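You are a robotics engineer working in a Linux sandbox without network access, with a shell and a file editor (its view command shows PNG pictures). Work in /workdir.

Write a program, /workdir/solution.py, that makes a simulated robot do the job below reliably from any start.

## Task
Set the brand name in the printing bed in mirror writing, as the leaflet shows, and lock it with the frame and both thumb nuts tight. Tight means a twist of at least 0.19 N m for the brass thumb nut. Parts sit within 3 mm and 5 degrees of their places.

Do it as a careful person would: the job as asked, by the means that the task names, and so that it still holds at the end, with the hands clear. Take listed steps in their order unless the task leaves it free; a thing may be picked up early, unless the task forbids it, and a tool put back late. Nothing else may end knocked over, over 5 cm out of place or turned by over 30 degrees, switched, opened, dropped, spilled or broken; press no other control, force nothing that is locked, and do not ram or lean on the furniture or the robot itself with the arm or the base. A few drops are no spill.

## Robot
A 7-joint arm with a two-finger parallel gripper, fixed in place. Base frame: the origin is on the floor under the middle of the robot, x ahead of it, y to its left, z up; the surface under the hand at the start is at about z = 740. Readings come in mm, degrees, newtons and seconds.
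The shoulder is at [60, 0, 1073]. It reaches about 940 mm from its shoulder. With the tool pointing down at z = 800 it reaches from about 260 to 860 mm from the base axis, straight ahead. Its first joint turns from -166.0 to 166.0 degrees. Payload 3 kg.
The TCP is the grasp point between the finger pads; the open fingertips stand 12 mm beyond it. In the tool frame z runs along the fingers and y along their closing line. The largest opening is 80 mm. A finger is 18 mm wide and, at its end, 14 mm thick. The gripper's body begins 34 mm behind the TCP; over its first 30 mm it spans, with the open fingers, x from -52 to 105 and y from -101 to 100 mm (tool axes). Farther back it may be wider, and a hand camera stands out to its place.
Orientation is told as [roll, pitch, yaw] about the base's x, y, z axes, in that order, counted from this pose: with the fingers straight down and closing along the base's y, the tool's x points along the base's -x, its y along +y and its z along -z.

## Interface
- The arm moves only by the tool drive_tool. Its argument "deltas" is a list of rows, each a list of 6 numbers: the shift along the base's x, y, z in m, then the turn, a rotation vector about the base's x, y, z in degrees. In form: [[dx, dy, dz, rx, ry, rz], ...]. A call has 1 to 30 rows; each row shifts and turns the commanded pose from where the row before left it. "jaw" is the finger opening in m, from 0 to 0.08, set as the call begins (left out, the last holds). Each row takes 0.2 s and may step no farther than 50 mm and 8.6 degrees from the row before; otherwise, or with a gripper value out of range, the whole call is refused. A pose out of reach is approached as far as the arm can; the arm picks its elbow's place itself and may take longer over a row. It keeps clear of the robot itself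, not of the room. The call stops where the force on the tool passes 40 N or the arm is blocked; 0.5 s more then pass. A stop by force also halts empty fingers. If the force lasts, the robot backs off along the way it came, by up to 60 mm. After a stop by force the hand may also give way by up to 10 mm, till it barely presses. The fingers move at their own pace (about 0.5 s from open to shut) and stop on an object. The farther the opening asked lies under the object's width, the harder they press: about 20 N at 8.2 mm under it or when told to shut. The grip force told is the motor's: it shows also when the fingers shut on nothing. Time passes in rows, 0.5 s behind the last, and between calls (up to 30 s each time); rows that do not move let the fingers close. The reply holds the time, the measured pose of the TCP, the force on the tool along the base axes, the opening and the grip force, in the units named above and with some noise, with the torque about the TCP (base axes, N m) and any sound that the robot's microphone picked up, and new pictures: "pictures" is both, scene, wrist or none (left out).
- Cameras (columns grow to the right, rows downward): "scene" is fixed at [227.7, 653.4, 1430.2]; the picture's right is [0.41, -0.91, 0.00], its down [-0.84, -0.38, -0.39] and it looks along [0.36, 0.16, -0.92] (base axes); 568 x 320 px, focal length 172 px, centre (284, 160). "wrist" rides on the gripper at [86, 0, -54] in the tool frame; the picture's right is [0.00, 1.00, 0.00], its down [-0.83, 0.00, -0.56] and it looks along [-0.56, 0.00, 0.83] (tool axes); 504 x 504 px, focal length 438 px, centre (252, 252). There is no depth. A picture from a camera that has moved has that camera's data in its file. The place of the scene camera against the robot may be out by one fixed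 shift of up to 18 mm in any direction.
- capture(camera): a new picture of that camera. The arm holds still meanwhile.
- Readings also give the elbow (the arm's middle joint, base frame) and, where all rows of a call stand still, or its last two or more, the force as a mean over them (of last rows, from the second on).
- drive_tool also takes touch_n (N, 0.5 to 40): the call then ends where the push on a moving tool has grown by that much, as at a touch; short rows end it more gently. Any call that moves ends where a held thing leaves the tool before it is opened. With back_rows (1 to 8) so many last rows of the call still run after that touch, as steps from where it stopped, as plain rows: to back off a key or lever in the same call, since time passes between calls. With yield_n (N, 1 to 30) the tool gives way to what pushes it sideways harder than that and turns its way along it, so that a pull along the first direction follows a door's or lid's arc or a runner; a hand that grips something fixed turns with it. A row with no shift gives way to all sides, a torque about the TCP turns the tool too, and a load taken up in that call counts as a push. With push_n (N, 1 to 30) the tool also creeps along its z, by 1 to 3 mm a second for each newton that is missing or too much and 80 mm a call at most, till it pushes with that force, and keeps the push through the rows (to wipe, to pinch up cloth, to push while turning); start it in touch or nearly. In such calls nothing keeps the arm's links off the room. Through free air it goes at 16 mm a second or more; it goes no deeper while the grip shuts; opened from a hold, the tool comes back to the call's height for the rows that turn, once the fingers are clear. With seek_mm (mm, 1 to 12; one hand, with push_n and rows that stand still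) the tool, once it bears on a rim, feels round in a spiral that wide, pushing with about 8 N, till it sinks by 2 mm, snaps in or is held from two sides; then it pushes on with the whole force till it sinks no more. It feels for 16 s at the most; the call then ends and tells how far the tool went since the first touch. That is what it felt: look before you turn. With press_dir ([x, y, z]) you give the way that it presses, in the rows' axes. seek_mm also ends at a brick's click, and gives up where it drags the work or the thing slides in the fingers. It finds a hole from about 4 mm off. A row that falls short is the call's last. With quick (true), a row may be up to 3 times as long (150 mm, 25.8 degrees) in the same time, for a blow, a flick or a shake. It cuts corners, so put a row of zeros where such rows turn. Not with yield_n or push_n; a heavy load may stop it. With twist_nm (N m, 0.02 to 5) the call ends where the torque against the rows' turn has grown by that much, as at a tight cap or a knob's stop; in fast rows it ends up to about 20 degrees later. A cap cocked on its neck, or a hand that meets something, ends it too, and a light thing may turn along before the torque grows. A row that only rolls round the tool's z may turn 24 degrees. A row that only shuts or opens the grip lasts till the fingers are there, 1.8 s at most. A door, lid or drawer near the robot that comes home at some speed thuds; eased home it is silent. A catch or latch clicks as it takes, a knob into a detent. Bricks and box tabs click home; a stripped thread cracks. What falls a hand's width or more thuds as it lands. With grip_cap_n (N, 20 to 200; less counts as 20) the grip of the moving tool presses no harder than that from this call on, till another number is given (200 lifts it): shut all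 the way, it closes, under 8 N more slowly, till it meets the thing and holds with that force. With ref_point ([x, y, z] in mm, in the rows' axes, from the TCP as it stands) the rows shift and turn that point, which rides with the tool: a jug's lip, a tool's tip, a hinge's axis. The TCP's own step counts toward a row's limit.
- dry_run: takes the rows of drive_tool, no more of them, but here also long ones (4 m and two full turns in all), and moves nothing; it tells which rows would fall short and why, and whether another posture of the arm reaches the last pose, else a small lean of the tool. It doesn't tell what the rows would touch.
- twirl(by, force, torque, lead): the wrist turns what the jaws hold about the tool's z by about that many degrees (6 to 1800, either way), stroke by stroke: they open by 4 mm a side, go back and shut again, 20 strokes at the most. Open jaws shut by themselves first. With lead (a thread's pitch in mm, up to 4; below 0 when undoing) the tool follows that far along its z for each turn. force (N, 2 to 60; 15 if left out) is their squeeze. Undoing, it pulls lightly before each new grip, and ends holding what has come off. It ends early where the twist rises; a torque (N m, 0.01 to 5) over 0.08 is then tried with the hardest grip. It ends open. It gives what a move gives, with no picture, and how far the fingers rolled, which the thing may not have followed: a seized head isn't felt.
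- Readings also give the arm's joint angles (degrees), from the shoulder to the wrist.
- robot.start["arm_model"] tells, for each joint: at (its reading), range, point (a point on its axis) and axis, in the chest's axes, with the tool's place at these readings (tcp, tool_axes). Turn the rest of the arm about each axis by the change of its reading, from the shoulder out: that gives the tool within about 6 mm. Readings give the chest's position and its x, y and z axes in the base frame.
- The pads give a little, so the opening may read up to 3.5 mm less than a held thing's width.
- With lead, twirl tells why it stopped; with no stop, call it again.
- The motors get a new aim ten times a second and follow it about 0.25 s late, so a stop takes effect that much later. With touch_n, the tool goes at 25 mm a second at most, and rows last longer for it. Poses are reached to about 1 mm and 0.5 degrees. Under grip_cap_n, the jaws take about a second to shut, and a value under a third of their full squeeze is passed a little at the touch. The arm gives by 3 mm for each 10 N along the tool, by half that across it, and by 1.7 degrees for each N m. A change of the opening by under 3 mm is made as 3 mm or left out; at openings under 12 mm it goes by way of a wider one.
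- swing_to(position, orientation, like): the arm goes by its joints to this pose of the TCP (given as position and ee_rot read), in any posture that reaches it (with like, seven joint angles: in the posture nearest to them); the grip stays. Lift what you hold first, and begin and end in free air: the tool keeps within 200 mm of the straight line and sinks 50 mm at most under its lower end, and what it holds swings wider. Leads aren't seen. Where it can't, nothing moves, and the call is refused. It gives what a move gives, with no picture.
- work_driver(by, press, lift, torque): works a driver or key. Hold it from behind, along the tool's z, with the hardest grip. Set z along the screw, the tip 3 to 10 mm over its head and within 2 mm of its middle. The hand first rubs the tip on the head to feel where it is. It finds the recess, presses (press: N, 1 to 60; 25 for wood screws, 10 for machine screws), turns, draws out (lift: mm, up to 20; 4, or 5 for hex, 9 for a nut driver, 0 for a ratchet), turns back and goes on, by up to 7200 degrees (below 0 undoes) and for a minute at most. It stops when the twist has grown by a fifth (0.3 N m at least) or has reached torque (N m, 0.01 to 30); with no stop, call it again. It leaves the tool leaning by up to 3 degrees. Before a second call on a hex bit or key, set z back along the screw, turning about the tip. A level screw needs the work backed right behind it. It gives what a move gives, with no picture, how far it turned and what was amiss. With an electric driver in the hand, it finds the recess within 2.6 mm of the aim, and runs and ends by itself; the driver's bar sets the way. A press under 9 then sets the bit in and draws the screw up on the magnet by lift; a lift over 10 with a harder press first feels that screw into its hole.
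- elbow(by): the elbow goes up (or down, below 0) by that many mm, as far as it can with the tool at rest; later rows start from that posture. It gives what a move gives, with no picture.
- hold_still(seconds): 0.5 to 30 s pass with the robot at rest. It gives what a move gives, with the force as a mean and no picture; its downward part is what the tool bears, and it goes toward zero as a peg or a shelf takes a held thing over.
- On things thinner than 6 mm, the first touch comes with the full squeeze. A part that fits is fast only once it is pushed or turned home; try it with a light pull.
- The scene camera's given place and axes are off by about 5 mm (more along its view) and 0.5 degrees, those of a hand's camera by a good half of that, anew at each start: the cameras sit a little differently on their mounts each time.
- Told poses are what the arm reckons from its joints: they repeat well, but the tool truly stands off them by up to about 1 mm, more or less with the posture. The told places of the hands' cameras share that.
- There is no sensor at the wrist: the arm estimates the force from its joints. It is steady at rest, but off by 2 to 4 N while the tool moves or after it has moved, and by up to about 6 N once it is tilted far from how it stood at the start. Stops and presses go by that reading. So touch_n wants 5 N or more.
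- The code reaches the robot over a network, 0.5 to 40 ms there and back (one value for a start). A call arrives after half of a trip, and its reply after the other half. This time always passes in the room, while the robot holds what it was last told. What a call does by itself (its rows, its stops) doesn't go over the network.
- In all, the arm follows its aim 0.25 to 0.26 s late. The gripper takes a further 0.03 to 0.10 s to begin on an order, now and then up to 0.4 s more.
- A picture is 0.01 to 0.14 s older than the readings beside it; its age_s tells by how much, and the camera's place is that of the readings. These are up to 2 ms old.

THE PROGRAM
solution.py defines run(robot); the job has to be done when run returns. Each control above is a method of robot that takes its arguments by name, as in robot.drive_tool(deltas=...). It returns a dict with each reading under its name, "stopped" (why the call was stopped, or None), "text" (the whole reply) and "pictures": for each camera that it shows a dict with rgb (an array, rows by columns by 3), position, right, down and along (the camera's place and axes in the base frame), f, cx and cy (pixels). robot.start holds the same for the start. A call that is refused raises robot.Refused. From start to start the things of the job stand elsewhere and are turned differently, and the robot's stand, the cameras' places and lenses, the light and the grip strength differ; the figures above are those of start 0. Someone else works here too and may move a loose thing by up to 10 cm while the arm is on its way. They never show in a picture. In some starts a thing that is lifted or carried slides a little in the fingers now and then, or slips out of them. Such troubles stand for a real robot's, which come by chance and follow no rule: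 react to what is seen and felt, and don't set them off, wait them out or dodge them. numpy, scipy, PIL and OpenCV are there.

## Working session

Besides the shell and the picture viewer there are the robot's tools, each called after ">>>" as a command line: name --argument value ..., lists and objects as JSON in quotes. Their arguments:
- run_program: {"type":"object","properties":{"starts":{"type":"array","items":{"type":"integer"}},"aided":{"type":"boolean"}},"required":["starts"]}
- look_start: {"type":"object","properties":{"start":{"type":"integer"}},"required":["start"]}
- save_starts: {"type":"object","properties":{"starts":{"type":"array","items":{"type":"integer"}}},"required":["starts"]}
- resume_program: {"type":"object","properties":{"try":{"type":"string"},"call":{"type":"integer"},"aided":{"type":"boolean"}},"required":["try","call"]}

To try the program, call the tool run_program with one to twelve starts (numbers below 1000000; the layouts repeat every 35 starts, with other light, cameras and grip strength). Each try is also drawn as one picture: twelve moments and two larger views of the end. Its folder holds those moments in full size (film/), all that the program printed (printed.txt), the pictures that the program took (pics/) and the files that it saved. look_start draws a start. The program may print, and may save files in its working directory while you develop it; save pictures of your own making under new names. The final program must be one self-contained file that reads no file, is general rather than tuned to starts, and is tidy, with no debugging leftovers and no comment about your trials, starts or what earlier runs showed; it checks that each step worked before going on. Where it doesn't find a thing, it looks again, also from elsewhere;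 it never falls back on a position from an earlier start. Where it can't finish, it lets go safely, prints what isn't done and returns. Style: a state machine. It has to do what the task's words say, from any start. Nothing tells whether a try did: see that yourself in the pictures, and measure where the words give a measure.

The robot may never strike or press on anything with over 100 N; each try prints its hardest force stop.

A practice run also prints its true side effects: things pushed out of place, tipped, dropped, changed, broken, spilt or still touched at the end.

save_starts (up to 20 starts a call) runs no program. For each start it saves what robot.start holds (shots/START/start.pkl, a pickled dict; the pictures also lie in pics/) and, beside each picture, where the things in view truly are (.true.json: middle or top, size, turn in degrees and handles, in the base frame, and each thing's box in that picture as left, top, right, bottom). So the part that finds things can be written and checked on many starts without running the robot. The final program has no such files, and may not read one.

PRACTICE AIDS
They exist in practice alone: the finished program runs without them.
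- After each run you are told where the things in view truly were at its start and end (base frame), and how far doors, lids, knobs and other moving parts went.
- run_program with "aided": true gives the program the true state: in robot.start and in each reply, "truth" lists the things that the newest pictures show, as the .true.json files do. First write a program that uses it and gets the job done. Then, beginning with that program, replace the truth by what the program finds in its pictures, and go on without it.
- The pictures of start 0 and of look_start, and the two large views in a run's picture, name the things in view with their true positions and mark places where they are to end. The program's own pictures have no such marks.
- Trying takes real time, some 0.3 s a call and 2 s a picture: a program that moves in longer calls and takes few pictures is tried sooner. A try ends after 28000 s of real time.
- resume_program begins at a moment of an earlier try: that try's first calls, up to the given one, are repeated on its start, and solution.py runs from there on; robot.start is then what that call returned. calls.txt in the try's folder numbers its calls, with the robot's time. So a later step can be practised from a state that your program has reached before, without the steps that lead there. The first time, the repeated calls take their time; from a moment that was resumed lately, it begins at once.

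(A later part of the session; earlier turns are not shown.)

```bash
cd /workdir; cat src/p1_shapes.py
```

```text
"""Sets the brand name in the printing bed in mirror writing and locks it with frame and nuts.

Lengths are in mm, angles in degrees, and a pose is a 4 x 4 matrix in the base frame.

The hand frame lies in the TCP. Its z points from the fingers up to the wrist, its y along the
closing line and its x away from the wrist camera. The frame of a part lies in the middle of its
underside. The bed's y points away from its yellow strip, and a letter's y to the letter's head.
"""
import enum
import itertools
from collections import Counter, namedtuple

import cv2
import numpy as np
from numpy.linalg import inv, norm
from scipy.spatial.transform import Rotation


# ---------------------------------------------------------------------------------------------
# Geometry
# ---------------------------------------------------------------------------------------------

def pose(x=0.0, y=0.0, z=0.0, yaw=0.0, pitch=0.0, roll=0.0):
    matrix = np.eye(4)
    matrix[:3, :3] = Rotation.from_euler("xyz", [roll, pitch, yaw], degrees=True).as_matrix()
    matrix[:3, 3] = x, y, z
    return matrix


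def nudge(step):
    """The pose of a small shift (three numbers) and turn (three more)."""
    matrix = np.eye(4)
    matrix[:3, :3] = Rotation.from_rotvec(step[3:6], degrees=True).as_matrix()
    matrix[:3, 3] = step[:3]
    return matrix


def apply(matrix, points):
    return np.asarray(points, float) @ matrix[:3, :3].T + matrix[:3, 3]


def raised(matrix, by):
    return pose(z=by) @ matrix


def wrap(angle):
    return (angle + 180.0) % 360.0 - 180.0


def yaw_of(matrix):
    return np.degrees(np.arctan2(matrix[1, 0], matrix[0, 0]))


def tilt_of(matrix):
    return np.degrees(np.arccos(np.clip(matrix[2, 2], -1.0, 1.0)))


def turn_between(first, second):
    return Rotation.from_matrix(second[:3, :3] @ first[:3, :3].T).as_rotvec(degrees=True)


def apart(first, second):
    """The level distance between two poses."""
    return norm(first[:2, 3] - second[:2, 3])


def rectangle(half_x, half_y, x=0.0, y=0.0):
    return [(x - half_x, y - half_y), (x + half_x, y - half_y),
            (x + half_x, y + half_y), (x - half_x, y + half_y)]


def arc(x, y, radius, first, last, count):
    angles = np.radians(np.linspace(first, last, count))
    return list(zip(x + radius * np.cos(angles), y + radius * np.sin(angles)))


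def circle(radius, x=0.0, count=24):
    return arc(x, 0.0, radius, 0, 360, count + 1)[:-1]


def mirrored(right_half):
    return right_half + [(-x, y) for x, y in reversed(right_half) if x]


def box(half_x, half_y, bottom, top, x=0.0, y=0.0):
    return np.array([(x - half_x, y - half_y, bottom), (x + half_x, y + half_y, top)])


def corners(boxes):
    return np.array([corner for low_high in boxes for corner in itertools.product(*low_high.T)])


def hidden_by(boxes, points, eye):
    """Which points the boxes hide from the eye."""
    hidden = np.zeros(len(points), bool)
    rays = eye - points + 1e-9
    for low, high in boxes:
        ends = np.stack([low + 0.1 - points, high - 0.1 - points]) / rays
        enter, leave = ends.min(0).max(1), ends.max(0).min(1)
        hidden |= (enter < leave) & (leave > 0)
    return hidden


# ---------------------------------------------------------------------------------------------
# The parts of the kit
# ---------------------------------------------------------------------------------------------

BRAND = "MARLICOT"              # in the leaflet's order, from the bed's +x end on
SYMMETRIC = "IO"                # these read the same when turned half round
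WIDTH = dict(M=30.0, A=25.8, R=22.9, L=20.0, I=12.6, C=21.9, O=24.4, T=21.0)
FOOT_LENGTH, FOOT_TOP = 44.0, 10.5
BODY_LENGTH, BODY_TOP, GLYPH_TOP = 36.0, 29.2, 32.0

BED_LENGTH, BED_WIDTH, BED_UNDERSIDE, BED_TOP = 304.0, 72.0, 2.5, 22.0
POCKET_LENGTH, POCKET_WIDTH, POCKET_FLOOR = 182.4, 45.6, 12.0
STRIP_LENGTH, STRIP_WIDTH = 80.0, 6.0
STUD_X, STUD_TOP, THREAD_PITCH = 130.0, 38.0, 1.0

FRAME_LENGTH, FRAME_WIDTH, FRAME_THICKNESS = 292.0, 56.0, 5.0
WINDOW_LENGTH, WINDOW_WIDTH, HOLE_RADIUS = 184.4, 38.6, 3.7
FRAME_SEAT = POCKET_FLOOR + FOOT_TOP

NUT_RADIUS, NUT_HEIGHT = 12.5, 14.0
NUT_SEAT = FRAME_SEAT + FRAME_THICKNESS

LEAFLET_WIDTH, LEAFLET_LENGTH, LEAFLET_LEAN, LEAFLET_DEPTH = 420.0, 301.0, 30.0, 195.0

# The mirrored letters as seen from above; outlines run anticlockwise and holes clockwise.
GLYPHS = dict(
    M=[mirrored([(0.85, -10.4), (8.5, 4.4), (8.5, -14), (13.05, -14), (13.05, 14), (8.25, 14),
                 (0, -1.9)])],
    A=[mirrored([(4.7, -8.3), (6.3, -14), (10.9, -14), (3.7, 14)]),
       [(0, 9.6), (3.55, -3.7), (-3.55, -3.7)]],
    R=[[(4.85, -14), (9.5, -14), (9.5, 14)] + arc(-0.9, 5.5, 8.55, 90, 250, 9)
       + [(-9.3, -14), (-4.3, -14), (1.4, -3.05), (4.85, -3.05)],
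       [(4.85, 9.4), (4.85, 1.6)] + arc(-0.9, 5.5, 3.9, 270, 90, 7)],
    L=[[(-8, -14), (8, -14), (8, 14), (3.4, 14), (3.4, -9.4), (-8, -9.4)]],
    I=[rectangle(2.3, 14)],
    C=[arc(-0.15, -4.9, 9.05, -164, 0, 10) + arc(-0.15, 4.9, 9.05, 0, 164, 10)
       + arc(-0.15, 4.9, 4.4, 164, 0, 8) + arc(-0.15, -4.9, 4.4, 0, -164, 8)],
    O=[arc(0, 3.8, 10.2, 0, 180, 11) + arc(0, -3.8, 10.2, 180, 360, 11),
       arc(0, -3.8, 5.6, 360, 180, 9) + arc(0, 3.8, 5.6, 180, 0, 9)],
    T=[mirrored([(2.3, -14), (2.3, 9.4), (8.5, 9.4), (8.5, 14)])],
)

# The step in colour that is met on crossing an edge outward.
ANY = np.zeros(3)
BRIGHTER = np.array([1.0, 1.0, 1.0]) / np.sqrt(3)
LESS_RED = np.array([-1.0, 2.0, -1.0]) / np.sqrt(6)
LESS_YELLOW = np.array([-1.0, -1.0, 2.0]) / np.sqrt(6)
LESS_WARM = np.array([-1.0, 0.0, 1.0]) / np.sqrt(2)


class Prism:
    """An upright prism, told by the edges that a camera sees of it.

    The colour steps are those of its top edge where the wall under it is hidden (rim) or seen
    (crease), of the lower edge of a seen wall (base) and of its upright outline (side). An edge
    with the step None is not used.
    """

    def __init__(self, outline, bottom, top, spacing, rim=None, crease=None, base=None, side=None):
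        self.outline = np.array(outline, float)
        self.bottom, self.top, self.spacing = bottom, top, spacing
        self.rim, self.crease, self.base, self.side = rim, crease, base, side
        runs = np.roll(self.outline, -1, 0) - self.outline
        lengths = norm(runs, axis=1)
        self.normals = np.c_[runs[:, 1], -runs[:, 0]] / lengths[:, None]
        counts = np.maximum(1, (lengths / spacing).astype(int))
        self.wall = np.repeat(np.arange(len(runs)), counts)
        shares = np.concatenate([(np.arange(count) + 0.5) / count for count in counts])
        self.points = self.outline[self.wall] + runs[self.wall] * shares[:, None]

    def edges(self, eye):
        """Rows of point, direction and colour step; outward is to the direction's right."""
        offset = ((eye[:2] - self.outline) * self.normals).sum(1)
        normals = self.normals[self.wall]
        directions = np.c_[-normals[:, 1], normals[:, 0], np.zeros(len(normals))]
        seen = offset[self.wall] > 0
        reach = norm(np.c_[self.points, np.full(len(seen), self.top)] - eye, axis=1)
        plain = offset[self.wall] * (self.top - self.bottom) / reach ** 2 > 0.006
        rows = [np.empty((0, 9))]
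        for step, chosen, z in ((self.rim, ~seen, self.top), (self.crease, plain, self.top),
                                (self.base, seen if self.crease is None else plain, self.bottom)):
            if step is not None:
                rows.append(np.c_[self.points, np.full(len(seen), z), directions,
                                  np.tile(step, (len(seen), 1))][chosen])
        if self.side is not None:
            heights = np.arange(self.bottom + 1.0, self.top - 0.5, self.spacing)
            for corner, before, after in zip(self.outline, np.roll(offset, 1) > 0, offset > 0):
                if before != after:
                    rows.append([[*corner, z, 0, 0, 1 if before else -1, *self.side]
                                 for z in heights])
        return np.vstack(rows)


class Shape:
    """Prisms that give a thing's edges, and boxes that give its bulk."""

    def __init__(self, prisms, boxes, screens=()):
        self.prisms, self.boxes, self.screens = prisms, boxes, screens

    def edges(self, eye):
        rows = np.vstack([prism.edges(eye) for prism in self.prisms])
        return rows[~hidden_by(self.screens, rows[:, :3], eye)]


def glyph_prisms(letter):
    return [Prism(loop, BODY_TOP, GLYPH_TOP, 0.7, rim=LESS_RED, base=LESS_RED)
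            for loop in GLYPHS[letter]]


def block_shape(letter):
    half = WIDTH[letter] / 2
    wood = dict(spacing=1.0, rim=LESS_WARM, side=LESS_WARM)
    foot, body = box(half, FOOT_LENGTH / 2, 0, FOOT_TOP), box(half, BODY_LENGTH / 2, 0, BODY_TOP)
    return Shape([Prism(rectangle(half, FOOT_LENGTH / 2), 0, FOOT_TOP, base=LESS_WARM, **wood),
                  Prism(rectangle(half, BODY_LENGTH / 2), FOOT_TOP, BODY_TOP, **wood),
                  *glyph_prisms(letter)],
                 [foot, box(half, BODY_LENGTH / 2, 0, GLYPH_TOP)], [foot, body])


def bed_shape(screens=()):
    half_x, half_y = BED_LENGTH / 2, BED_WIDTH / 2
    pocket = rectangle(POCKET_LENGTH / 2, POCKET_WIDTH / 2)[::-1]
    strip = rectangle(STRIP_LENGTH / 2, STRIP_WIDTH / 2, y=STRIP_WIDTH / 2 - half_y)
    rail = (BED_WIDTH - POCKET_WIDTH) / 4
    end = (BED_LENGTH - POCKET_LENGTH) / 4
    walls = [box(half_x, rail, 0, BED_TOP, y=side * (half_y - rail)) for side in (-1, 1)]
    walls += [box(end, half_y, 0, BED_TOP, x=side * (half_x - end)) for side in (-1, 1)]
    studs = [box(4, 4, 0, STUD_TOP, x=side * STUD_X) for side in (-1, 1)]
    return Shape([Prism(rectangle(half_x, half_y), BED_UNDERSIDE, BED_TOP, 2.5,
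                        rim=BRIGHTER, crease=-BRIGHTER),
                  Prism(pocket, POCKET_FLOOR, BED_TOP, 2.5, crease=-BRIGHTER, base=BRIGHTER),
                  Prism(strip, BED_TOP, BED_TOP, 1.5, rim=LESS_YELLOW, base=LESS_YELLOW)],
                 [box(half_x, half_y, 0, BED_TOP), *studs], [*walls, *screens])


def frame_shape():
    half_x, half_y = FRAME_LENGTH / 2, FRAME_WIDTH / 2
    window = rectangle(WINDOW_LENGTH / 2, WINDOW_WIDTH / 2)[::-1]
    holes = [circle(HOLE_RADIUS, side * STUD_X, 16)[::-1] for side in (-1, 1)]
    return Shape([Prism(loop, 0, FRAME_THICKNESS, 2.0, rim=ANY, crease=ANY, base=ANY)
                  for loop in (rectangle(half_x, half_y), window)]
                 + [Prism(loop, 0, FRAME_THICKNESS, 0.7, rim=-BRIGHTER) for loop in holes],
                 [box(half_x, half_y, 0, FRAME_THICKNESS)])


def leaflet_shape():
    """The printed sheet, in a frame whose y runs up the sheet from its lower edge."""
    sheet = rectangle(LEAFLET_WIDTH / 2, LEAFLET_LENGTH / 2, y=LEAFLET_LENGTH / 2)
    return Shape([Prism(sheet, 0, 0, 5.0, rim=-BRIGHTER, base=-BRIGHTER)],
                 [box(LEAFLET_WIDTH / 2, LEAFLET_LENGTH / 2, -3, 0, y=LEAFLET_LENGTH / 2)])


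NUTS = ("first nut", "second nut")
BED, LEAFLET = bed_shape(), leaflet_shape()
NUT = Shape([Prism(circle(NUT_RADIUS, count=36), 0, NUT_HEIGHT, 1.0,
                   rim=ANY, crease=ANY, base=LESS_WARM, side=LESS_WARM)],
            [box(NUT_RADIUS, NUT_RADIUS, 0, NUT_HEIGHT)])
SHAPES = {**{letter: block_shape(letter) for letter in BRAND}, "frame": frame_shape(),
          **{nut: NUT for nut in NUTS}}
FACES = {letter: Shape(glyph_prisms(letter), []) for letter in BRAND}
```

```bash
cd /workdir; cat src/p2_vision.py; cat src/p3_find.py; cat src/p4_arm.py; cat dbg/log.py
```

```text
# ---------------------------------------------------------------------------------------------
# Pictures and fitting shapes to them
# ---------------------------------------------------------------------------------------------

FINGER_TIP, FINGER_HALF_WIDTH, FINGER_THICKNESS = 12.0, 9.0, 14.0

Fit = namedtuple("Fit", "pose matched shown")   # shares of the edges: matched, and in view


def hand_pose(reading):
    return pose(*reading["position"], *reading["ee_rot"][::-1])


def finger_boxes(opening, margin=0.0):
    """Each finger as its slim end and two steps of its thicker root."""
    steps = ((FINGER_THICKNESS, -FINGER_TIP, 8.0), (20.0, 8.0, 20.0), (27.0, 20.0, 34.0))
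    return [box(FINGER_HALF_WIDTH + margin, thickness / 2 + margin, bottom, top,
                y=side * (opening + thickness) / 2)
            for side in (-1, 1) for thickness, bottom, top in steps]


class Camera:
    """The wrist camera; its mount is its pose in the hand frame."""

    def __init__(self, reading):
        picture = reading["pictures"]["wrist"]
        eye = np.eye(4)
        axes = np.array([picture["right"], picture["down"], picture["along"]], float).T
        eye[:3, :3] = Rotation.from_matrix(axes).as_matrix()
        eye[:3, 3] = picture["position"]
        self.told_mount = self.mount = inv(hand_pose(reading)) @ eye
        self.focal = picture["f"]
        self.centre = np.array([picture["cx"], picture["cy"]]) - 0.5

    def project(self, points):
        return self.focal * points[..., :2] / np.maximum(points[..., 2:], 1.0) + self.centre


class View:
    """A wrist picture with the hand's pose, and which of its pixels the hand leaves open."""

    def __init__(self, reading, camera, held_corners=None):
        self.camera = camera
        self.hand = hand_pose(reading)
        self.rgb = cv2.GaussianBlur(reading["pictures"]["wrist"]["rgb"].astype(np.float32),
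                                    (0, 0), 0.7)
        self.past_fingers = np.zeros(self.rgb.shape[:2], np.uint8)
        self.past_fingers[3:-3, 3:-3] = 1
        for finger in finger_boxes(reading["grip_width"], margin=2.0):
            self.cover(self.past_fingers, corners([finger + [[0, 0, -2], [0, 0, 0]]]))
        self.open = self.past_fingers.copy()
        if held_corners is not None:
            self.cover(self.open, held_corners)

    def cover(self, mask, points_in_hand):
        pixels = self.camera.project(apply(inv(self.camera.mount), points_in_hand))
        cv2.fillConvexPoly(mask, cv2.convexHull(np.round(pixels).astype(np.int32)), 0)

    @property
    def eye(self):
        return self.hand @ self.camera.mount

    def project(self, points):
        return self.camera.project(apply(inv(self.eye), points))

    def cast(self, pixels, z):
        """Where the rays of these pixels meet the level z."""
        flat = (np.asarray(pixels, float) - self.camera.centre) / self.camera.focal
        rays = np.concatenate([flat, np.ones_like(flat[..., :1])], -1) @ self.eye[:3, :3].T
        return self.eye[:3, 3] + rays * (z - self.eye[2, 3]) / np.minimum(rays[..., 2:], -0.05)

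    def shows(self, points):
        return sample(self.open, self.project(points), cv2.INTER_NEAREST) > 0


def sample(image, pixels, how=cv2.INTER_LINEAR):
    """The image's values at these pixels; zero outside of it."""
    flat = np.asarray(pixels, np.float32).reshape(-1, 2)
    padded = np.zeros((len(flat) // 1024 + 1, 1024, 2), np.float32)
    padded.reshape(-1, 2)[:len(flat)] = np.clip(flat, -10, 10000)
    values = cv2.remap(image, padded, None, how).reshape(-1, *image.shape[2:])
    return values[:len(flat)].reshape(*np.shape(pixels)[:-1], *image.shape[2:])


def projected_edges(view, shape, in_camera, mask):
    """The shape's edges that are in view: points, pixels, outward normals and colour steps."""
    rows = shape.edges(inv(in_camera)[:3, 3])
    pixels = view.camera.project(apply(in_camera, rows[:, :3]))
    ahead = view.camera.project(apply(in_camera, rows[:, :3] + 0.1 * rows[:, 3:6])) - pixels
    normals = np.c_[-ahead[:, 1], ahead[:, 0]] / (norm(ahead, axis=1)[:, None] + 1e-9)
    shown = sample(mask, pixels, cv2.INTER_NEAREST) > 0
    return (rows[shown, :3], pixels[shown], normals[shown], rows[shown, 6:],
            shown.sum() / max(len(rows), 1))


def edge_strengths(view, pixels, normals, steps, offsets):
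    """How plainly the picture shows each edge's colour step at these offsets along its normal."""
    along = np.c_[-normals[:, 1], normals[:, 0]]
    line = pixels[:, None] + offsets[None, :, None] * normals[:, None]
    change = sum(side * sample(view.rgb, line + (0.6 * side * normals + k * along)[:, None])
                 for side in (-1, 1) for k in (-1.2, 0, 1.2)) / 3.6
    return np.where(steps.any(1)[:, None], (change * steps[:, None]).sum(-1), norm(change, axis=-1))


def match_edges(view, shape, in_camera, radius, mask):
    """Seeks each edge point within the radius: points, found pixels, normals, and the counts."""
    points, pixels, normals, steps, shown = projected_edges(view, shape, in_camera, mask)
    offsets = np.arange(-radius - 0.5, radius + 0.75, 0.5)
    strength = edge_strengths(view, pixels, normals, steps, offsets)
    before, here, after = strength[:, :-2], strength[:, 1:-1], strength[:, 2:]
    merit = np.where((here >= before) & (here > after) & (here > 2.5), np.sqrt(np.abs(here)), 0)
    best = np.argmax(merit * np.exp(-(offsets[1:-1] / radius) ** 2), 1)
    each = np.arange(len(best)), best
    found = merit[each] > 0
    bend = np.minimum(before[each] - 2 * here[each] + after[each], -1e-6)
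    offset = offsets[1:-1][best] + 0.25 * (before[each] - after[each]) / bend
    targets = pixels + normals * offset[:, None]
    return points[found], targets[found], normals[found], len(points), shown


def align(views, shape, placing, spread, radii, held=False, start=None):
    """Adjusts the numbers that placing(numbers, view) turns into the shape's pose in the camera.

    spread is how far each number may be expected from zero. Gives the numbers, the share of the
    edges in view that the pictures bear out, and the largest share of edges in any view.
    """
    spread = np.asarray(spread, float)
    numbers = np.zeros(len(spread)) if start is None else np.array(start, float)
    free = np.flatnonzero(spread)

    def misses(values):
        return np.concatenate([
            ((view.camera.project(apply(placing(values, view), points)) - targets) * normals).sum(1)
            for view, (points, targets, normals, _, _) in zip(views, matches)])

    for radius in radii:
        matches = [match_edges(view, shape, placing(numbers, view), radius,
                               view.past_fingers if held else view.open) for view in views]
        miss = misses(numbers)
        slopes = np.array([(misses(numbers + 0.01 * unit) - miss) / 0.01
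                           for unit in np.eye(len(spread))[free]]).T
        step = np.zeros(len(free))
        for scale in (radius / 2, radius / 3, radius / 4, radius / 5, radius / 5):
            weights = 0.3 / (1 + ((miss + slopes @ step) / scale) ** 2)
            step = -np.linalg.solve(
                slopes.T @ (slopes * weights[:, None]) + np.diag(spread[free] ** -2),
                slopes.T @ (weights * miss) + numbers[free] / spread[free] ** 2)
        numbers[free] += step
    sought = sum(match[3] for match in matches)
    matched = (np.abs(misses(numbers)) < 1.0).sum() / max(sought, 1)
    return numbers, matched, max(match[4] for match in matches)


def fit(views, shape, guess, spread, radii=(8, 5, 3, 2, 2)):
    """Refines a thing's pose; spread is the doubt about its shift and turn, in its own axes."""
    numbers, matched, shown = align(
        views, shape, lambda step, view: inv(view.eye) @ guess @ nudge(step), spread, radii)
    return Fit(guess @ nudge(numbers), matched, shown)


def fit_held(view, shape, guess, spread, radii):
    """Refines the pose of a held thing in the hand frame."""
    in_camera = inv(view.camera.mount) @ guess
    numbers, matched, shown = align(
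        [view], shape, lambda step, _: in_camera @ nudge(step), spread, radii, held=True)
    return Fit(guess @ nudge(numbers), matched, shown)


def calibrate(views, bed, height_spread):
    """Refines the camera's mount together with the bed's pose, from views of several sides."""
    camera = views[0].camera
    change = inv(camera.told_mount) @ camera.mount
    start = np.r_[np.zeros(6), change[:3, 3], turn_between(np.eye(4), change)]

    def placing(numbers, view):
        return inv(view.hand @ camera.told_mount @ nudge(numbers[6:])) @ bed @ nudge(numbers[:6])

    spread = (6, 6, height_spread, 0, 0, 2, 3, 3, 5, 0.3, 0.3, 0.3)
    numbers, matched, shown = align(views, BED, placing, spread, (12, 8, 5, 3, 2, 2), start=start)
    camera.mount = camera.told_mount @ nudge(numbers[6:])
    return Fit(bed @ nudge(numbers[:6]), matched, shown)


def edge_score(views, shape, guess, slack):
    """How well the pictures show the shape's edges within slack pixels of a rough pose."""
    scores = [[0.0] * 20]
    for view in views:
        _, pixels, normals, steps, _ = projected_edges(view, shape, inv(view.eye) @ guess, view.open)
        strength = edge_strengths(view, pixels, normals, steps, np.arange(-slack, slack + 0.5))
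        scores.append(np.clip(strength.max(1) / 10.0, 0, 1))
    return np.concatenate(scores).mean()


def blobs(mask, least):
    """The pixels of each connected patch of the mask that has at least so many."""
    count, labels, stats, _ = cv2.connectedComponentsWithStats(mask.astype(np.uint8))
    return [np.argwhere(labels == k)[:, ::-1] for k in range(1, count) if stats[k, 4] >= least]


# ---------------------------------------------------------------------------------------------
# Finding things
# ---------------------------------------------------------------------------------------------

def find_bed(view, table):
    """The bed, found by its yellow strip, or None."""
    red, green, blue = view.rgb.transpose(2, 0, 1)
    yellow = (green - blue > 0.35 * green + 15) & (green > 0.75 * red) & (green < 1.15 * red)
    fits = []
    for pixels in blobs(yellow & (view.open > 0), 60):
        points = view.cast(pixels, table + BED_TOP)[:, :2].astype(np.float32)
        (x, y), sides, angle = cv2.minAreaRect(points)
        if abs(max(sides) - STRIP_LENGTH) > 15 or min(sides) > 25:
            continue
        for turn in (0, 180):
            strip = pose(x, y, table, angle + turn + (90 if sides[0] < sides[1] else 0))
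            guess = strip @ pose(y=BED_WIDTH / 2 + min(sides) / 2 - STRIP_WIDTH)
            fits.append(fit([view], BED, guess, (8, 8, 4, 0, 0, 3), (12, 8, 5, 3, 2, 2)))
    fits = [found for found in fits if found.matched > 0.6 and found.shown > 0.5]
    return max(fits, key=lambda found: found.matched).pose if fits else None


def find_leaflet(view, bed):
    """The leaflet's sheet, which leans back somewhere behind the bed, or None."""
    def sheet(x, y, yaw):
        return bed @ pose(x, y, 4.0, yaw, roll=90.0 - LEAFLET_LEAN)

    def score(place):
        return edge_score([view], LEAFLET, sheet(*place), 4)

    rows = sorted(itertools.product([0], range(150, 360, 7), range(-20, 21, 2)), key=score)
    places = sorted(((x, y, yaw) for _, y, yaw in rows[-6:] for x in range(-180, 181, 8)),
                    key=lambda place: score((place[0], place[1] + place[0] * np.tan(
                        np.radians(place[2])), place[2])))
    fits = [fit([view], LEAFLET, sheet(x, y + x * np.tan(np.radians(yaw)), yaw),
                (10, 3, 10, 0.5, 3, 2), (10, 6, 4, 2, 2)) for x, y, yaw in places[-5:]]
    best = max(fits, key=lambda found: found.matched)
    return best.pose if best.matched > 0.55 else None


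# ---------------------------------------------------------------------------------------------
# The arm
# ---------------------------------------------------------------------------------------------

class Arm:
    """Drives the hand through poses, and keeps track of the pose that was commanded last."""

    ROWS_PER_CALL = 30

    def __init__(self, robot):
        self.robot = robot
        self.reading = robot.start
        self.aim = self.hand
        model = robot.start["arm_model"]
        joints, tcp = np.array(model["point"]), np.array(model["tcp"])
        self.shoulder = joints[1] + robot.start["chest position"]
        self.span = norm(joints[3] - joints[1]) + norm(joints[5] - joints[3])
        self.tool_length = abs((tcp - joints[5]) @ model["axis"][6])
        self.wrist_offset = np.sqrt(norm(tcp - joints[5]) ** 2 - self.tool_length ** 2)
        self.roll_middle, self.roll_range = np.mean(model["range"][6]), np.ptp(model["range"][6])

    @property
    def hand(self):
        return hand_pose(self.reading)

    @property
    def opening(self):
        return self.reading["grip_width"]

    def bearing(self, point):
        return np.degrees(np.arctan2(point[1] - self.shoulder[1], point[0] - self.shoulder[0]))

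    def spare_reach(self, hand):
        """How much farther the arm could stretch at this pose."""
        x, y, z = apply(inv(hand), self.shoulder)
        return self.span - np.hypot(np.hypot(x, y) - self.wrist_offset, z - self.tool_length)

    def spare_roll(self, hand):
        """How much farther the last joint could turn at this pose, with the elbow up."""
        x, y, _ = -apply(inv(hand), self.shoulder)
        return self.roll_range / 2 - abs(wrap(np.degrees(np.arctan2(y, x)) - self.roll_middle))

    def reaches(self, hand, spare=3.0):
        return self.spare_reach(hand) > spare and self.spare_roll(hand) > 10.0

    def line(self, start, goal, step=40.0, turn_step=7.5):
        """Poses from start to goal, turning the way round that the last joint allows."""
        yaws, leans = [], []
        for end in (start, goal):
            middle = self.bearing(end[:3, 3]) - self.roll_middle
            yaws.append(middle + wrap(yaw_of(end) - middle))
            leans.append(pose(yaw=-yaws[-1]) @ end)
        shift, turn, lean = goal[:3, 3] - start[:3, 3], yaws[1] - yaws[0], turn_between(*leans)
        count = int(max(norm(shift) / step, np.hypot(turn, norm(lean)) / turn_step)) + 1
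        poses = []
        for share in np.arange(1, count + 1) / count:
            here = pose(yaw=yaws[0] + share * turn) @ nudge([0, 0, 0, *(share * lean)]) @ leans[0]
            here[:3, 3] = start[:3, 3] + share * shift
            poses.append(here)
        return poses

    def follow(self, poses, picture=False, **options):
        """Drives through the poses; gives whether the hand got to the last one unstopped."""
        poses = list(poses)
        if picture:
            poses += poses[-1:]
        while poses:
            batch, poses = poses[:self.ROWS_PER_CALL], poses[self.ROWS_PER_CALL:]
            way = [self.aim] + batch
            rows = [[*((second[:3, 3] - first[:3, 3]) / 1000), *turn_between(first, second)]
                    for first, second in zip(way, batch)]
            if picture and not poses:
                options["pictures"] = "wrist"
            self.reading = self.robot.drive_tool(deltas=np.array(rows).tolist(), **options)
            hand = self.hand
            astray = (norm(hand[:3, 3] - batch[-1][:3, 3]) > 4.0
                      or norm(turn_between(hand, batch[-1])) > 2.5)
            if self.reading["stopped"] or astray:
                self.aim = hand
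                return False
            self.aim = batch[-1]
        return True

    def move(self, goal, step=40.0, **options):
        return self.follow(self.line(self.aim, goal, step), **options)

    def feel(self, goal, force=6.0):
        """Moves slowly toward the goal; gives whether something was touched on the way."""
        return not self.move(goal, step=2.0, touch_n=force)

    def set_jaw(self, opening, **options):
        self.follow([self.aim], jaw=opening / 1000, **options)




import pickle as _pickle, time as _time, traceback as _tb
class _Logged:
    def __init__(s,robot):
        s._r=robot; s.start=robot.start; s.Refused=robot.Refused; s.log=[('start',{},s._strip(robot.start))]
    def _strip(s,r):
        r=dict(r); r['pictures']={k:{**v,'rgb':None} for k,v in r.get('pictures',{}).items()}; return r
    def __getattr__(s,name):
        def call(**kw):
            r=getattr(s._r,name)(**kw); s.log.append((name,kw,s._strip(r))); return r
        return call
_run=globals().get('run')
def run(robot):
    global ROBOT
    ROBOT=r=_Logged(robot); t=_time.time()
    try: (globals().get('experiment') or _run)(r)
    finally:
        _pickle.dump(r.log,open('log.pkl','wb')); print('real',round(_time.time()-t),'cpu',round(_time.process_time()),'calls',len(r.log))
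```

```bash
cd /workdir; cat base.py; cat sh.py; cat t_bed.py; cat tab.py; ls runs; ls runs/007_start11 | head -80; ls shots/0; nproc; python3 tab.py | head -60
```

```text
import numpy as np, cv2, pickle, time
from scipy.spatial.transform import Rotation as Rot
R0=np.diag([-1.,1.,-1.])
def rot_of(rpy): return Rot.from_euler('xyz',rpy,degrees=True).as_matrix()@R0
def rpy_of(R): return Rot.from_matrix(R@R0.T).as_euler('xyz',degrees=True)
def Rz(a): return Rot.from_euler('z',a,degrees=True).as_matrix()
def ori(yaw,tilt=0): return Rz(yaw)@Rot.from_euler('y',tilt,degrees=True).as_matrix()@R0
class Arm:
    def __init__(s,robot):
        s.r=robot; s.last=robot.start; s.cp=s.p; s.yaw=s.last['ee_rot'][2]; s.tilt=0; s.cR=s.R
    @property
    def p(s): return np.array(s.last['position'],float)
    @property
    def R(s): return rot_of(s.last['ee_rot'])
    def go(s,p,yaw=None,tilt=None,step=45,astep=8,settle=0,**kw):
        yaw=s.yaw if yaw is None else yaw; tilt=s.tilt if tilt is None else tilt
        p=np.array(p,float)
        n=int(max(1,np.ceil(np.linalg.norm(p-s.cp)/step),np.ceil(np.hypot(yaw-s.yaw,tilt-s.tilt)/astep)))
        rows=[];R=s.cR
        for i in range(1,n+1):
            Rn=ori(s.yaw+(yaw-s.yaw)*i/n,s.tilt+(tilt-s.tilt)*i/n)
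            rows.append(list((p-s.cp)/n/1000)+list(Rot.from_matrix(Rn@R.T).as_rotvec(degrees=True))); R=Rn
        rows+=[[0]*6]*settle
        s.cp,s.cR,s.yaw,s.tilt=p,R,yaw,tilt
        while rows:
            k=dict(kw)
            if len(rows)>30: k.pop('pictures',None)
            s.last=s.r.drive_tool(deltas=rows[:30],**k); rows=rows[30:]
            if s.last['stopped']:
                print('STOP',s.last['stopped']); s.cp=s.p; break
        if np.linalg.norm(s.cp-s.p)>2.5: print('SHORT',s.cp-s.p); s.cp=s.p; s.cR=s.R
        return s.last
    def save(s,name): pickle.dump(s.last,open(f'{name}.pkl','wb'))
    def look(s,name,target,yaw,tilt,dist,hi=860):
        R=ori(yaw,tilt); al=R@np.array([-0.5637,0,0.826])
        p=np.array(target,float)-al*dist-R@np.array([86,0,-54.])
        r=s.go(p,yaw,tilt,settle=2,pictures='wrist'); s.save(name)
        print(name,(s.p-p).round(1),r['joint angles'])
import pickle,cv2,numpy as np,sys
run=sys.argv[1]; names=sys.argv[2:]
def L(n):
    i=pickle.load(open(f'runs/{run}/{n}.pkl','rb'))['pictures']['wrist']['rgb'][::-1,::-1].copy()
    cv2.putText(i,n,(200,20),0,.6,(255,0,0),2); return i
ims=[L(n) for n in names]
while len(ims)%3: ims.append(ims[0]*0)
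im=np.vstack([np.hstack(ims[i:i+3]) for i in range(0,len(ims),3)])
cv2.imwrite('v/a.png',im[:,:,::-1])
from main import *
import pickle,time
from tab import truth
for s in range(35):
    d=pickle.load(open(f'shots/{s}/start.pkl','rb')); cam=Camera(d); v=View(d,cam); t=time.time()
    b=find_bed(v,740.)
    T=[x for x in truth(s) if x['name']=='printing bed']
    if b is not None: f=fit([v],BED,b,(8,8,4,0,0,3),(2,))
    print(s,None if b is None else (b[:3,3].round(1),round(yaw_of(b),1),round(f.matched,2),round(f.shown,2)),T[0]['centre'] if T else '',round(time.time()-t,2))
import json,pickle,numpy as np
def truth(s):
    t=json.load(open(f'shots/{s}/pics/000_scene.true.json'))['things']
    t2=json.load(open(f'shots/{s}/pics/000_wrist.true.json'))['things']
    for x in t2:
        if not any(y['name']==x['name'] and y['centre']==x['centre'] for y in t): t.append(x)
    return t
if __name__=='__main__':
  for s in range(35):
    d=pickle.load(open(f'shots/{s}/start.pkl','rb'))
    t=truth(s)
    print('==',s,d['position'],d['ee_rot'],'scene',d['pictures']['scene']['position'],d['pictures']['scene']['f'],d['pictures']['scene']['rgb'].shape,'wf',d['pictures']['wrist']['f'], 'chest',d['chest position'])
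    bed=[x for x in t if x['name']=='printing bed']
    if not bed:
        print('   NO BED',[(x['name'],x['centre'],x['yaw']) for x in t]); continue
    bed=bed[0]
    a=np.radians(bed['yaw']);R=np.array([[np.cos(a),np.sin(a)],[-np.sin(a),np.cos(a)]])
    print('   bed',bed['centre'],bed['yaw'],bed['size'])
    out=[]
    for x in t:
        if x is bed: continue
        p=R@(np.array(x['centre'][:2])-bed['centre'][:2])
        n=x['name'].replace('letter ','').replace(' block','').replace('brass thumb ','').replace('locking ','').replace('frame rest','rest')
        out.append(f"{n}({p[0]:.0f},{p[1]:.0f},{x['centre'][2]:.0f},y{(x['yaw']-bed['yaw']+180)%360-180:.0f}{',T%s'%x['tilt'] if x['tilt'] else ''})")
    print('  ',' '.join(out))
002_start1
004_start4
005_start4
006_start4
007_start11
008_start8
009_start8
a0.pkl
a1.pkl
a2.pkl
a3.pkl
bed0.pkl
bed1.pkl
bed10.pkl
bed11.pkl
bed2.pkl
bed3.pkl
bed4.pkl
bed5.pkl
bed6.pkl
bed7.pkl
bed8.pkl
bed9.pkl
c0.pkl
c1.pkl
c2.pkl
c3.pkl
calls.txt
film
film.png
frame0.pkl
frame1.pkl
frame2.pkl
frame3.pkl
frame4.pkl
frame5.pkl
frame6.pkl
frame7.pkl
i0.pkl
i1.pkl
i2.pkl
i3.pkl
l0.pkl
l1.pkl
l2.pkl
l3.pkl
m0.pkl
m1.pkl
m2.pkl
m3.pkl
o0.pkl
o1.pkl
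o2.pkl
o3.pkl
pics
printed.txt
r0.pkl
r1.pkl
r2.pkl
r3.pkl
solution.py
t0.pkl
t1.pkl
t2.pkl
t3.pkl
pics
start.pkl
2
== 0 [192.8, 425.6, 1078.5] [0.0, -0.1, 0.1] scene [ 227.7  653.4 1430.2] 171.6 (320, 568, 3) wf 437.5 chest [0.0, -0.1, 1073.1]
   bed [359.0, 501.0, 759.0] -45.0 [304.0, 72.0, 38.0]
   m(-307,20,756,y64) a(-80,-105,756,y39) r(214,86,756,y70) l(192,-76,756,y-116) i(136,-134,756,y-152) c(-273,-88,756,y-87) o(55,-106,756,y58) t(-378,22,756,y-61) frame(-269,122,742,y-2) nut(-206,19,747,y65) nut(252,33,747,y-96) rest(0,115,747,y0)
== 1 [-58.6, 468.4, 1042.9] [0.0, 0.0, 0.1] scene [ 221.9  506.3 1429.5] 183.2 (320, 568, 3) wf 437.5 chest [-0.1, 0.0, 1073.1]
   NO BED [('letter m block', [161.0, 644.0, 756.0], -80.0), ('letter a block', [256.0, 496.0, 756.0], -93.0), ('letter r block', [418.0, 405.0, 756.0], -107.0), ('letter l block', [459.0, 317.0, 756.0], -95.0), ('letter i block', [336.0, 480.0, 756.0], -4.0), ('letter c block', [193.0, 537.0, 756.0], -26.0), ('letter o block', [301.0, 424.0, 756.0], -67.0), ('letter t block', [155.0, 828.0, 756.0], 111.0), ('locking frame', [441.0, 622.0, 756.0], -45.0), ('brass thumb nut', [243.0, 577.0, 747.0], -14.0), ('brass thumb nut', [662.0, 581.0, 747.0], -102.0)]
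== 2 [74.8, 398.5, 1000.0] [0.0, 0.0, 0.0] scene [ 398.9  639.4 1431.3] 192.7 (320, 568, 3) wf 437.5 chest [-0.1, -0.1, 1072.9]
   bed [359.0, 501.0, 759.0] -45.0 [304.0, 72.0, 38.0]
   m(-284,21,756,y-174) a(-223,-124,756,y8) r(208,-109,756,y88) l(135,-83,756,y-148) i(226,99,756,y-130) c(45,-141,756,y143) o(-79,-93,756,y127) t(-227,151,756,y-29) frame(-16,146,756,y11) nut(-251,90,747,y95) nut(182,174,747,y-45) pour cone(-440,-91,758,y-90)
== 3 [460.4, 301.8, 1058.9] [0.0, 0.0, 0.1] scene [ 388.4 -634.5 1440.5] 200.0 (320, 568, 3) wf 437.5 chest [0.0, 0.0, 1073.0]
   bed [288.0, 571.0, 759.0] -45.0 [304.0, 72.0, 38.0]
   m(-37,-119,756,y-101) a(-258,-8,756,y161) r(294,-44,756,y-18) l(194,-160,756,y64) i(194,81,756,y-56) c(98,-88,756,y-159) o(192,-88,756,y-119) frame(-56,128,754,y-178,T3) nut(198,33,747,y-172)
== 4 [288.0, 452.3, 990.9] [0.0, 0.0, 0.0] scene [ 231.3 -489.6 1434.8] 222.4 (320, 568, 3) wf 437.5 chest [0.2, -0.1, 1072.9]
   bed [359.0, 501.0, 759.0] -45.0 [304.0, 72.0, 38.0]
   m(-280,-14,756,y73) a(-27,-170,756,y170) r(156,-127,756,y143) l(291,14,756,y179) i(216,-127,756,y-56) c(-245,165,756,y-97) o(294,-59,756,y92) t(-325,-138,756,y-32) frame(-2,127,756,y179,T29) nut(-60,-88,747,y-91) nut(18,-71,747,y-114) rest(-18,90,747,y-1) leaflet(-28,336,873,y-6)
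== 5 [133.7, 357.4, 1071.6] [0.0, 0.0, 0.0] scene [ 224.9  501.2 1429. ] 185.7 (320, 568, 3) wf 437.5 chest [0.0, 0.1, 1073.1]
   NO BED [('letter m block', [204.0, 693.0, 756.0], -136.0), ('letter a block', [163.0, 732.0, 756.0], -51.0), ('letter r block', [358.0, 457.0, 756.0], 169.0), ('letter l block', [399.0, 369.0, 756.0], -98.0), ('letter i block', [675.0, 416.0, 756.0], 157.0), ('letter c block', [300.0, 509.0, 756.0], -88.0), ('letter o block', [531.0, 338.0, 756.0], 143.0), ('letter t block', [213.0, 815.0, 756.0], 41.0), ('locking frame', [497.0, 610.0, 756.0], -30.0), ('brass thumb nut', [102.0, 740.0, 747.0], -32.0), ('brass thumb nut', [596.0, 451.0, 747.0], 121.0)]
== 6 [329.8, 451.9, 1080.9] [-0.1, 0.0, 0.0] scene [ 393.1  638.5 1273.1] 171.6 (320, 568, 3) wf 437.5 chest [0.0, -0.1, 1073.2]
   NO BED [('letter m block', [579.0, 491.0, 756.0], 15.0), ('letter a block', [603.0, 600.0, 756.0], -161.0), ('letter r block', [495.0, 251.0, 756.0], -171.0), ('letter l block', [728.0, 23.0, 756.0], 18.0), ('letter i block', [623.0, 36.0, 756.0], -151.0), ('letter c block', [508.0, 459.0, 756.0], 133.0), ('letter o block', [533.0, 365.0, 756.0], -160.0), ('letter t block', [495.0, 97.0, 756.0], -3.0), ('locking frame', [717.0, 400.0, 751.0], -97.0), ('brass thumb nut', [475.0, 542.0, 747.0], -111.0), ('brass thumb nut', [687.0, 83.0, 747.0], 34.0), ('pour cone', [518.0, 690.0, 758.0], -180.0)]
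== 7 [508.2, 209.6, 982.0] [0.0, 0.0, 0.0] scene [  68.9  647.5 1439.9] 205.4 (320, 568, 3) wf 437.5 chest [-0.1, -0.0, 1073.1]
   bed [508.0, 100.0, 759.0] -90.0 [304.0, 72.0, 38.0]
   m(-193,4,756,y170) a(-260,-40,756,y43) r(88,-127,756,y-48) l(206,-74,756,y108) i(193,-168,756,y-123) c(-337,-77,756,y-48) o(196,20,756,y63) t(-118,132,756,y-80) frame(171,105,756,y-3,T5) nut(-370,88,747,y-98) nut(-64,-81,747,y129) rest(47,102,747,y-2) leaflet(50,328,873,y-7) corner post(-450,10,775,y0) pour cone(-440,-90,758,y-90)
== 8 [220.5, 309.3, 1019.6] [0.0, 0.1, -0.1] scene [  58.9  495.3 1270.9] 242.9 (320, 568, 3) wf 437.5 chest [-0.2, -0.0, 1073.0]
   bed [394.0, 536.0, 759.0] -45.0 [304.0, 72.0, 38.0]
   m(-35,-103,756,y-106) a(-106,-154,756,y-177) r(55,-95,756,y112) l(231,54,756,y-63) i(103,-161,756,y-95) c(-240,175,756,y66) o(220,-57,756,y7) t(-262,12,756,y164) frame(31,98,756,y3) nut(-267,-82,747,y-123) nut(240,119,747,y-2)
== 9 [262.1, 455.4, 1057.2] [0.0, 0.0, 0.0] scene [ 401.5 -479.2 1444.6] 216.0 (320, 568, 3) wf 437.5 chest [-0.2, 0.1, 1072.9]
   bed [300.0, 558.0, 759.0] 0.0 [304.0, 72.0, 38.0]
   m(-268,243,756,y-59) a(-205,-52,756,y-59) r(267,55,756,y72) l(102,-146,756,y-178) i(1,-120,756,y102) c(-309,98,756,y107) o(196,-106,756,y104) t(-188,140,756,y84) frame(133,135,751,y-175,T17) nut(231,-32,747,y57) rest(0,115,747,y0)
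== 10 [456.8, 23.3, 1062.0] [0.0, 0.0, 0.0] scene [ 394.5 -482.1 1279.4] 229.8 (320, 568, 3) wf 437.5 chest [0.0, -0.1, 1073.0]
   NO BED [('letter m block', [140.0, 552.0, 756.0], -180.0), ('letter a block', [225.0, 586.0, 756.0], -1.0), ('letter r block', [584.0, 265.0, 756.0], -124.0), ('letter l block', [604.0, 379.0, 756.0], -38.0), ('letter i block', [680.0, 384.0, 756.0], -2.0), ('letter c block', [140.0, 794.0, 756.0], 47.0), ('letter o block', [388.0, 272.0, 756.0], 74.0), ('letter t block', [291.0, 709.0, 756.0], 103.0), ('locking frame', [470.0, 533.0, 756.0], -45.0), ('brass thumb nut', [555.0, 340.0, 747.0], -172.0)]
== 11 [279.0, 450.7, 1044.1] [0.1, 0.1, 0.0] scene [ 411.8 -637.2 1437.3] 211.1 (320, 568, 3) wf 437.5 chest [-0.1, -0.2, 1072.9]
   bed [394.0, 465.0, 759.0] -45.0 [304.0, 72.0, 38.0]
   m(-38,-137,756,y-164) a(-205,-92,756,y-75) r(122,-146,756,y-70) l(214,83,756,y-173) i(182,197,756,y-91) c(-169,-151,756,y113) o(263,-122,756,y-171) t(-281,-139,756,y130) frame(-18,106,756,y6) nut(35,-96,747,y144) nut(302,110,747,y-77) rest(-18,106,747,y6)
== 12 [422.6, 238.5, 1019.1] [0.0, 0.0, 0.0] scene [  59.2  644.3 1431.4] 217.0 (320, 568, 3) wf 437.5 chest [0.0, 0.1, 1073.1]
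   bed [359.0, 430.0, 759.0] -45.0 [304.0, 72.0, 38.0]
   m(-369,-14,756,y142) a(-245,59,756,y-107) r(267,-39,756,y57) l(263,78,756,y138) i(160,-132,756,y-155) c(-223,-30,756,y-23) o(93,-124,756,y15) t(-327,-84,756,y171) frame(-33,148,754,y-2,T3) nut(-53,-105,747,y-38) nut(188,82,747,y-4) rest(26,131,747,y-8)
== 13 [290.5, 389.3, 997.6] [0.1, -0.1, 0.0] scene [ 397.5  644.  1269.5] 171.6 (320, 568, 3) wf 437.5 chest [0.1, -0.1, 1073.0]
   bed [395.0, 465.0, 759.0] -45.0 [304.0, 72.0, 38.0]
   m(-115,-122,756,y174) a(-370,12,756,y-25) r(257,-75,756,y-102) l(234,54,756,y-26) i(313,83,756,y-151) c(-209,-109,756,y-166) o(146,190,756,y-138) t(33,-153,756,y-3) frame(-77,135,754,y-166,T3) nut(-14,-102,747,y147) nut(157,129,747,y174) rest(-16,135,747,y-1)
== 14 [5.4, 377.2, 1004.7] [0.0, 0.0, 0.0] scene [ 218.8  642.1 1270. ] 172.8 (320, 568, 3) wf 437.5 chest [-0.2, -0.1, 1072.9]
   bed [324.0, 536.0, 759.0] -45.0 [304.0, 72.0, 38.0]
   m(-108,-83,756,y115) a(-21,-111,756,y-125) r(324,51,756,y-95) l(257,-99,756,y41) i(132,-120,756,y-92) c(71,-128,756,y30) o(259,-28,756,y-121) t(-375,-63,756,y-96) frame(103,101,756,y7,T3) nut(-181,-122,747,y-10) nut(-34,208,747,y7)
== 15 [462.1, 148.0, 1000.4] [0.0, 0.0, 0.0] scene [  59.9  494.2 1271.8] 171.6 (320, 568, 3) wf 437.5 chest [-0.1, 0.1, 1072.9]
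   bed [430.0, 501.0, 759.0] -45.0 [304.0, 72.0, 38.0]
   m(-361,-141,756,y73) a(-198,-82,756,y178) r(-4,-127,756,y146) l(112,-116,756,y-174) i(228,60,756,y-177) c(58,-109,756,y-5) o(313,5,756,y171) t(-73,-118,756,y46) frame(-69,127,756,y-12) nut(-255,17,747,y-172) nut(199,-102,747,y22)
== 16 [83.8, 550.3, 1057.4] [-0.1, 0.0, 0.0] scene [ 394.   642.7 1430.6] 266.1 (320, 568, 3) wf 437.5 chest [0.1, -0.1, 1073.1]
   NO BED [('letter m block', [136.0, 524.0, 756.0], 89.0), ('letter a block', [208.0, 337.0, 756.0], 113.0), ('letter r block', [486.0, 215.0, 756.0], -67.0), ('letter l block', [578.0, 400.0, 756.0], -99.0), ('letter i block', [545.0, 309.0, 756.0], 68.0), ('letter c block', [265.0, 394.0, 756.0], -157.0), ('letter o block', [317.0, 293.0, 756.0], -46.0), ('letter t block', [181.0, 443.0, 756.0], -133.0), ('locking frame', [397.0, 550.0, 756.0], -36.0), ('brass thumb nut', [70.0, 646.0, 747.0], 52.0), ('brass thumb nut', [423.0, 161.0, 747.0], -134.0), ('pour cone', [-16.0, 677.0, 758.0], -135.0), ('corner post', [48.0, 755.0, 775.0], -45.0), ('corner post', [104.0, 812.0, 775.0], -45.0), ('corner post', [-9.0, 812.0, 775.0], -45.0), ('doughnut pattern', [-83.0, 745.0, 749.0], -135.0)]
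== 17 [484.8, 82.1, 992.4] [0.0, 0.0, 0.1] scene [  59.3  499.6 1430.6] 224.7 (320, 568, 3) wf 437.5 chest [-0.0, 0.0, 1073.1]
   NO BED [('letter m block', [141.0, 751.0, 756.0], 134.0), ('letter a block', [-10.0, 612.0, 756.0], 88.0), ('letter r block', [426.0, 267.0, 756.0], 10.0), ('letter l block', [301.0, 332.0, 756.0], 112.0), ('letter i block', [528.0, 392.0, 756.0], 173.0), ('letter c block', [223.0, 740.0, 756.0], 38.0), ('letter o block', [136.0, 466.0, 756.0], 57.0), ('letter t block', [213.0, 445.0, 756.0], 119.0), ('locking frame', [377.0, 607.0, 756.0], 130.0), ('brass thumb nut', [105.0, 547.0, 747.0], -176.0), ('brass thumb nut', [489.0, 288.0, 747.0], 169.0)]
== 18 [253.2, 400.0, 1019.2] [0.0, 0.0, 0.0] scene [ 398.8  496.2 1428.8] 200.4 (320, 568, 3) wf 437.5 chest [0.2, -0.1, 1073.0]
   bed [430.0, 571.0, 759.0] -45.0 [304.0, 72.0, 38.0]
   m(-304,-89,756,y-137) a(-66,-165,756,y-59) r(37,-143,756,y-19) l(267,-30,756,y-21) i(13,-78,756,y15) c(-226,47,756,y-21) o(241,-134,756,y-4) t(-134,-129,756,y-119) frame(171,110,756,y2,T5) nut(-215,-42,747,y178) nut(195,-83,747,y-34) rest(46,107,747,y1)
== 19 [435.9, -201.9, 1029.7] [0.0, 0.0, 0.0] scene [ 215.8  639.7 1431.5] 187.3 (320, 568, 3) wf 437.5 chest [-0.0, 0.2, 1072.7]
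   NO BED [('letter m block', [539.0, 582.0, 756.0], -133.0), ('letter a block', [567.0, 422.0, 756.0], 164.0), ('letter r block', [834.0, 43.0, 756.0], 89.0), ('letter l block', [495.0, 163.0, 756.0], -92.0), ('letter i block', [551.0, 29.0, 756.0], -75.0), ('letter c block', [536.0, 216.0, 756.0], 67.0), ('letter o block', [803.0, -75.0, 756.0], 20.0), ('letter t block', [517.0, 327.0, 756.0], -45.0), ('locking frame', [825.0, 227.0, 751.0], 94.0), ('brass thumb nut', [646.0, 481.0, 747.0], -38.0), ('brass thumb nut', [578.0, 270.0, 747.0], 68.0)]
== 20 [514.1, 221.0, 984.7] [0.0, 0.0, -0.1] scene [  59.2  646.6 1430.8] 216.2 (320, 568, 3) wf 437.5 chest [0.0, 0.0, 1073.1]
   bed [253.0, 465.0, 759.0] -45.0 [304.0, 72.0, 38.0]
   m(-252,15,756,y138) a(-305,-86,756,y118) r(-83,-99,756,y-145) l(208,-28,756,y40) i(129,-126,756,y46) c(-339,125,756,y-48) o(225,58,756,y-18) t(-168,-120,756,y-180) frame(24,96,756,y-1) nut(-207,97,747,y-110) nut(12,-88,747,y75) rest(24,96,747,y-1)
== 21 [431.1, 326.9, 1020.8] [0.0, 0.0, 0.0] scene [ 221.6  499.6 1428.5] 213.7 (320, 568, 3) wf 437.5 chest [0.2, -0.1, 1073.0]
   bed [324.0, 536.0, 759.0] -45.0 [304.0, 72.0, 38.0]
   m(-54,-120,756,y-102) a(-258,63,756,y-109) r(253,109,756,y43) l(204,-169,756,y-98) i(235,-83,756,y-35) c(-125,-104,756,y-134) o(8,-90,756,y31) t(88,-112,756,y126) frame(18,157,756,y-5) nut(-239,-160,747,y-44) nut(254,39,747,y53) rest(18,157,747,y-5)
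== 22 [479.8, 171.8, 1036.3] [-0.1, 0.1, 0.0] scene [ 229.  -480.8 1445.8] 239.0 (320, 568, 3) wf 437.5 chest [-0.1, 0.1, 1072.9]Exception ignored on flushing sys.stdout:
BrokenPipeError: [Errno 32] Broken pipe
```

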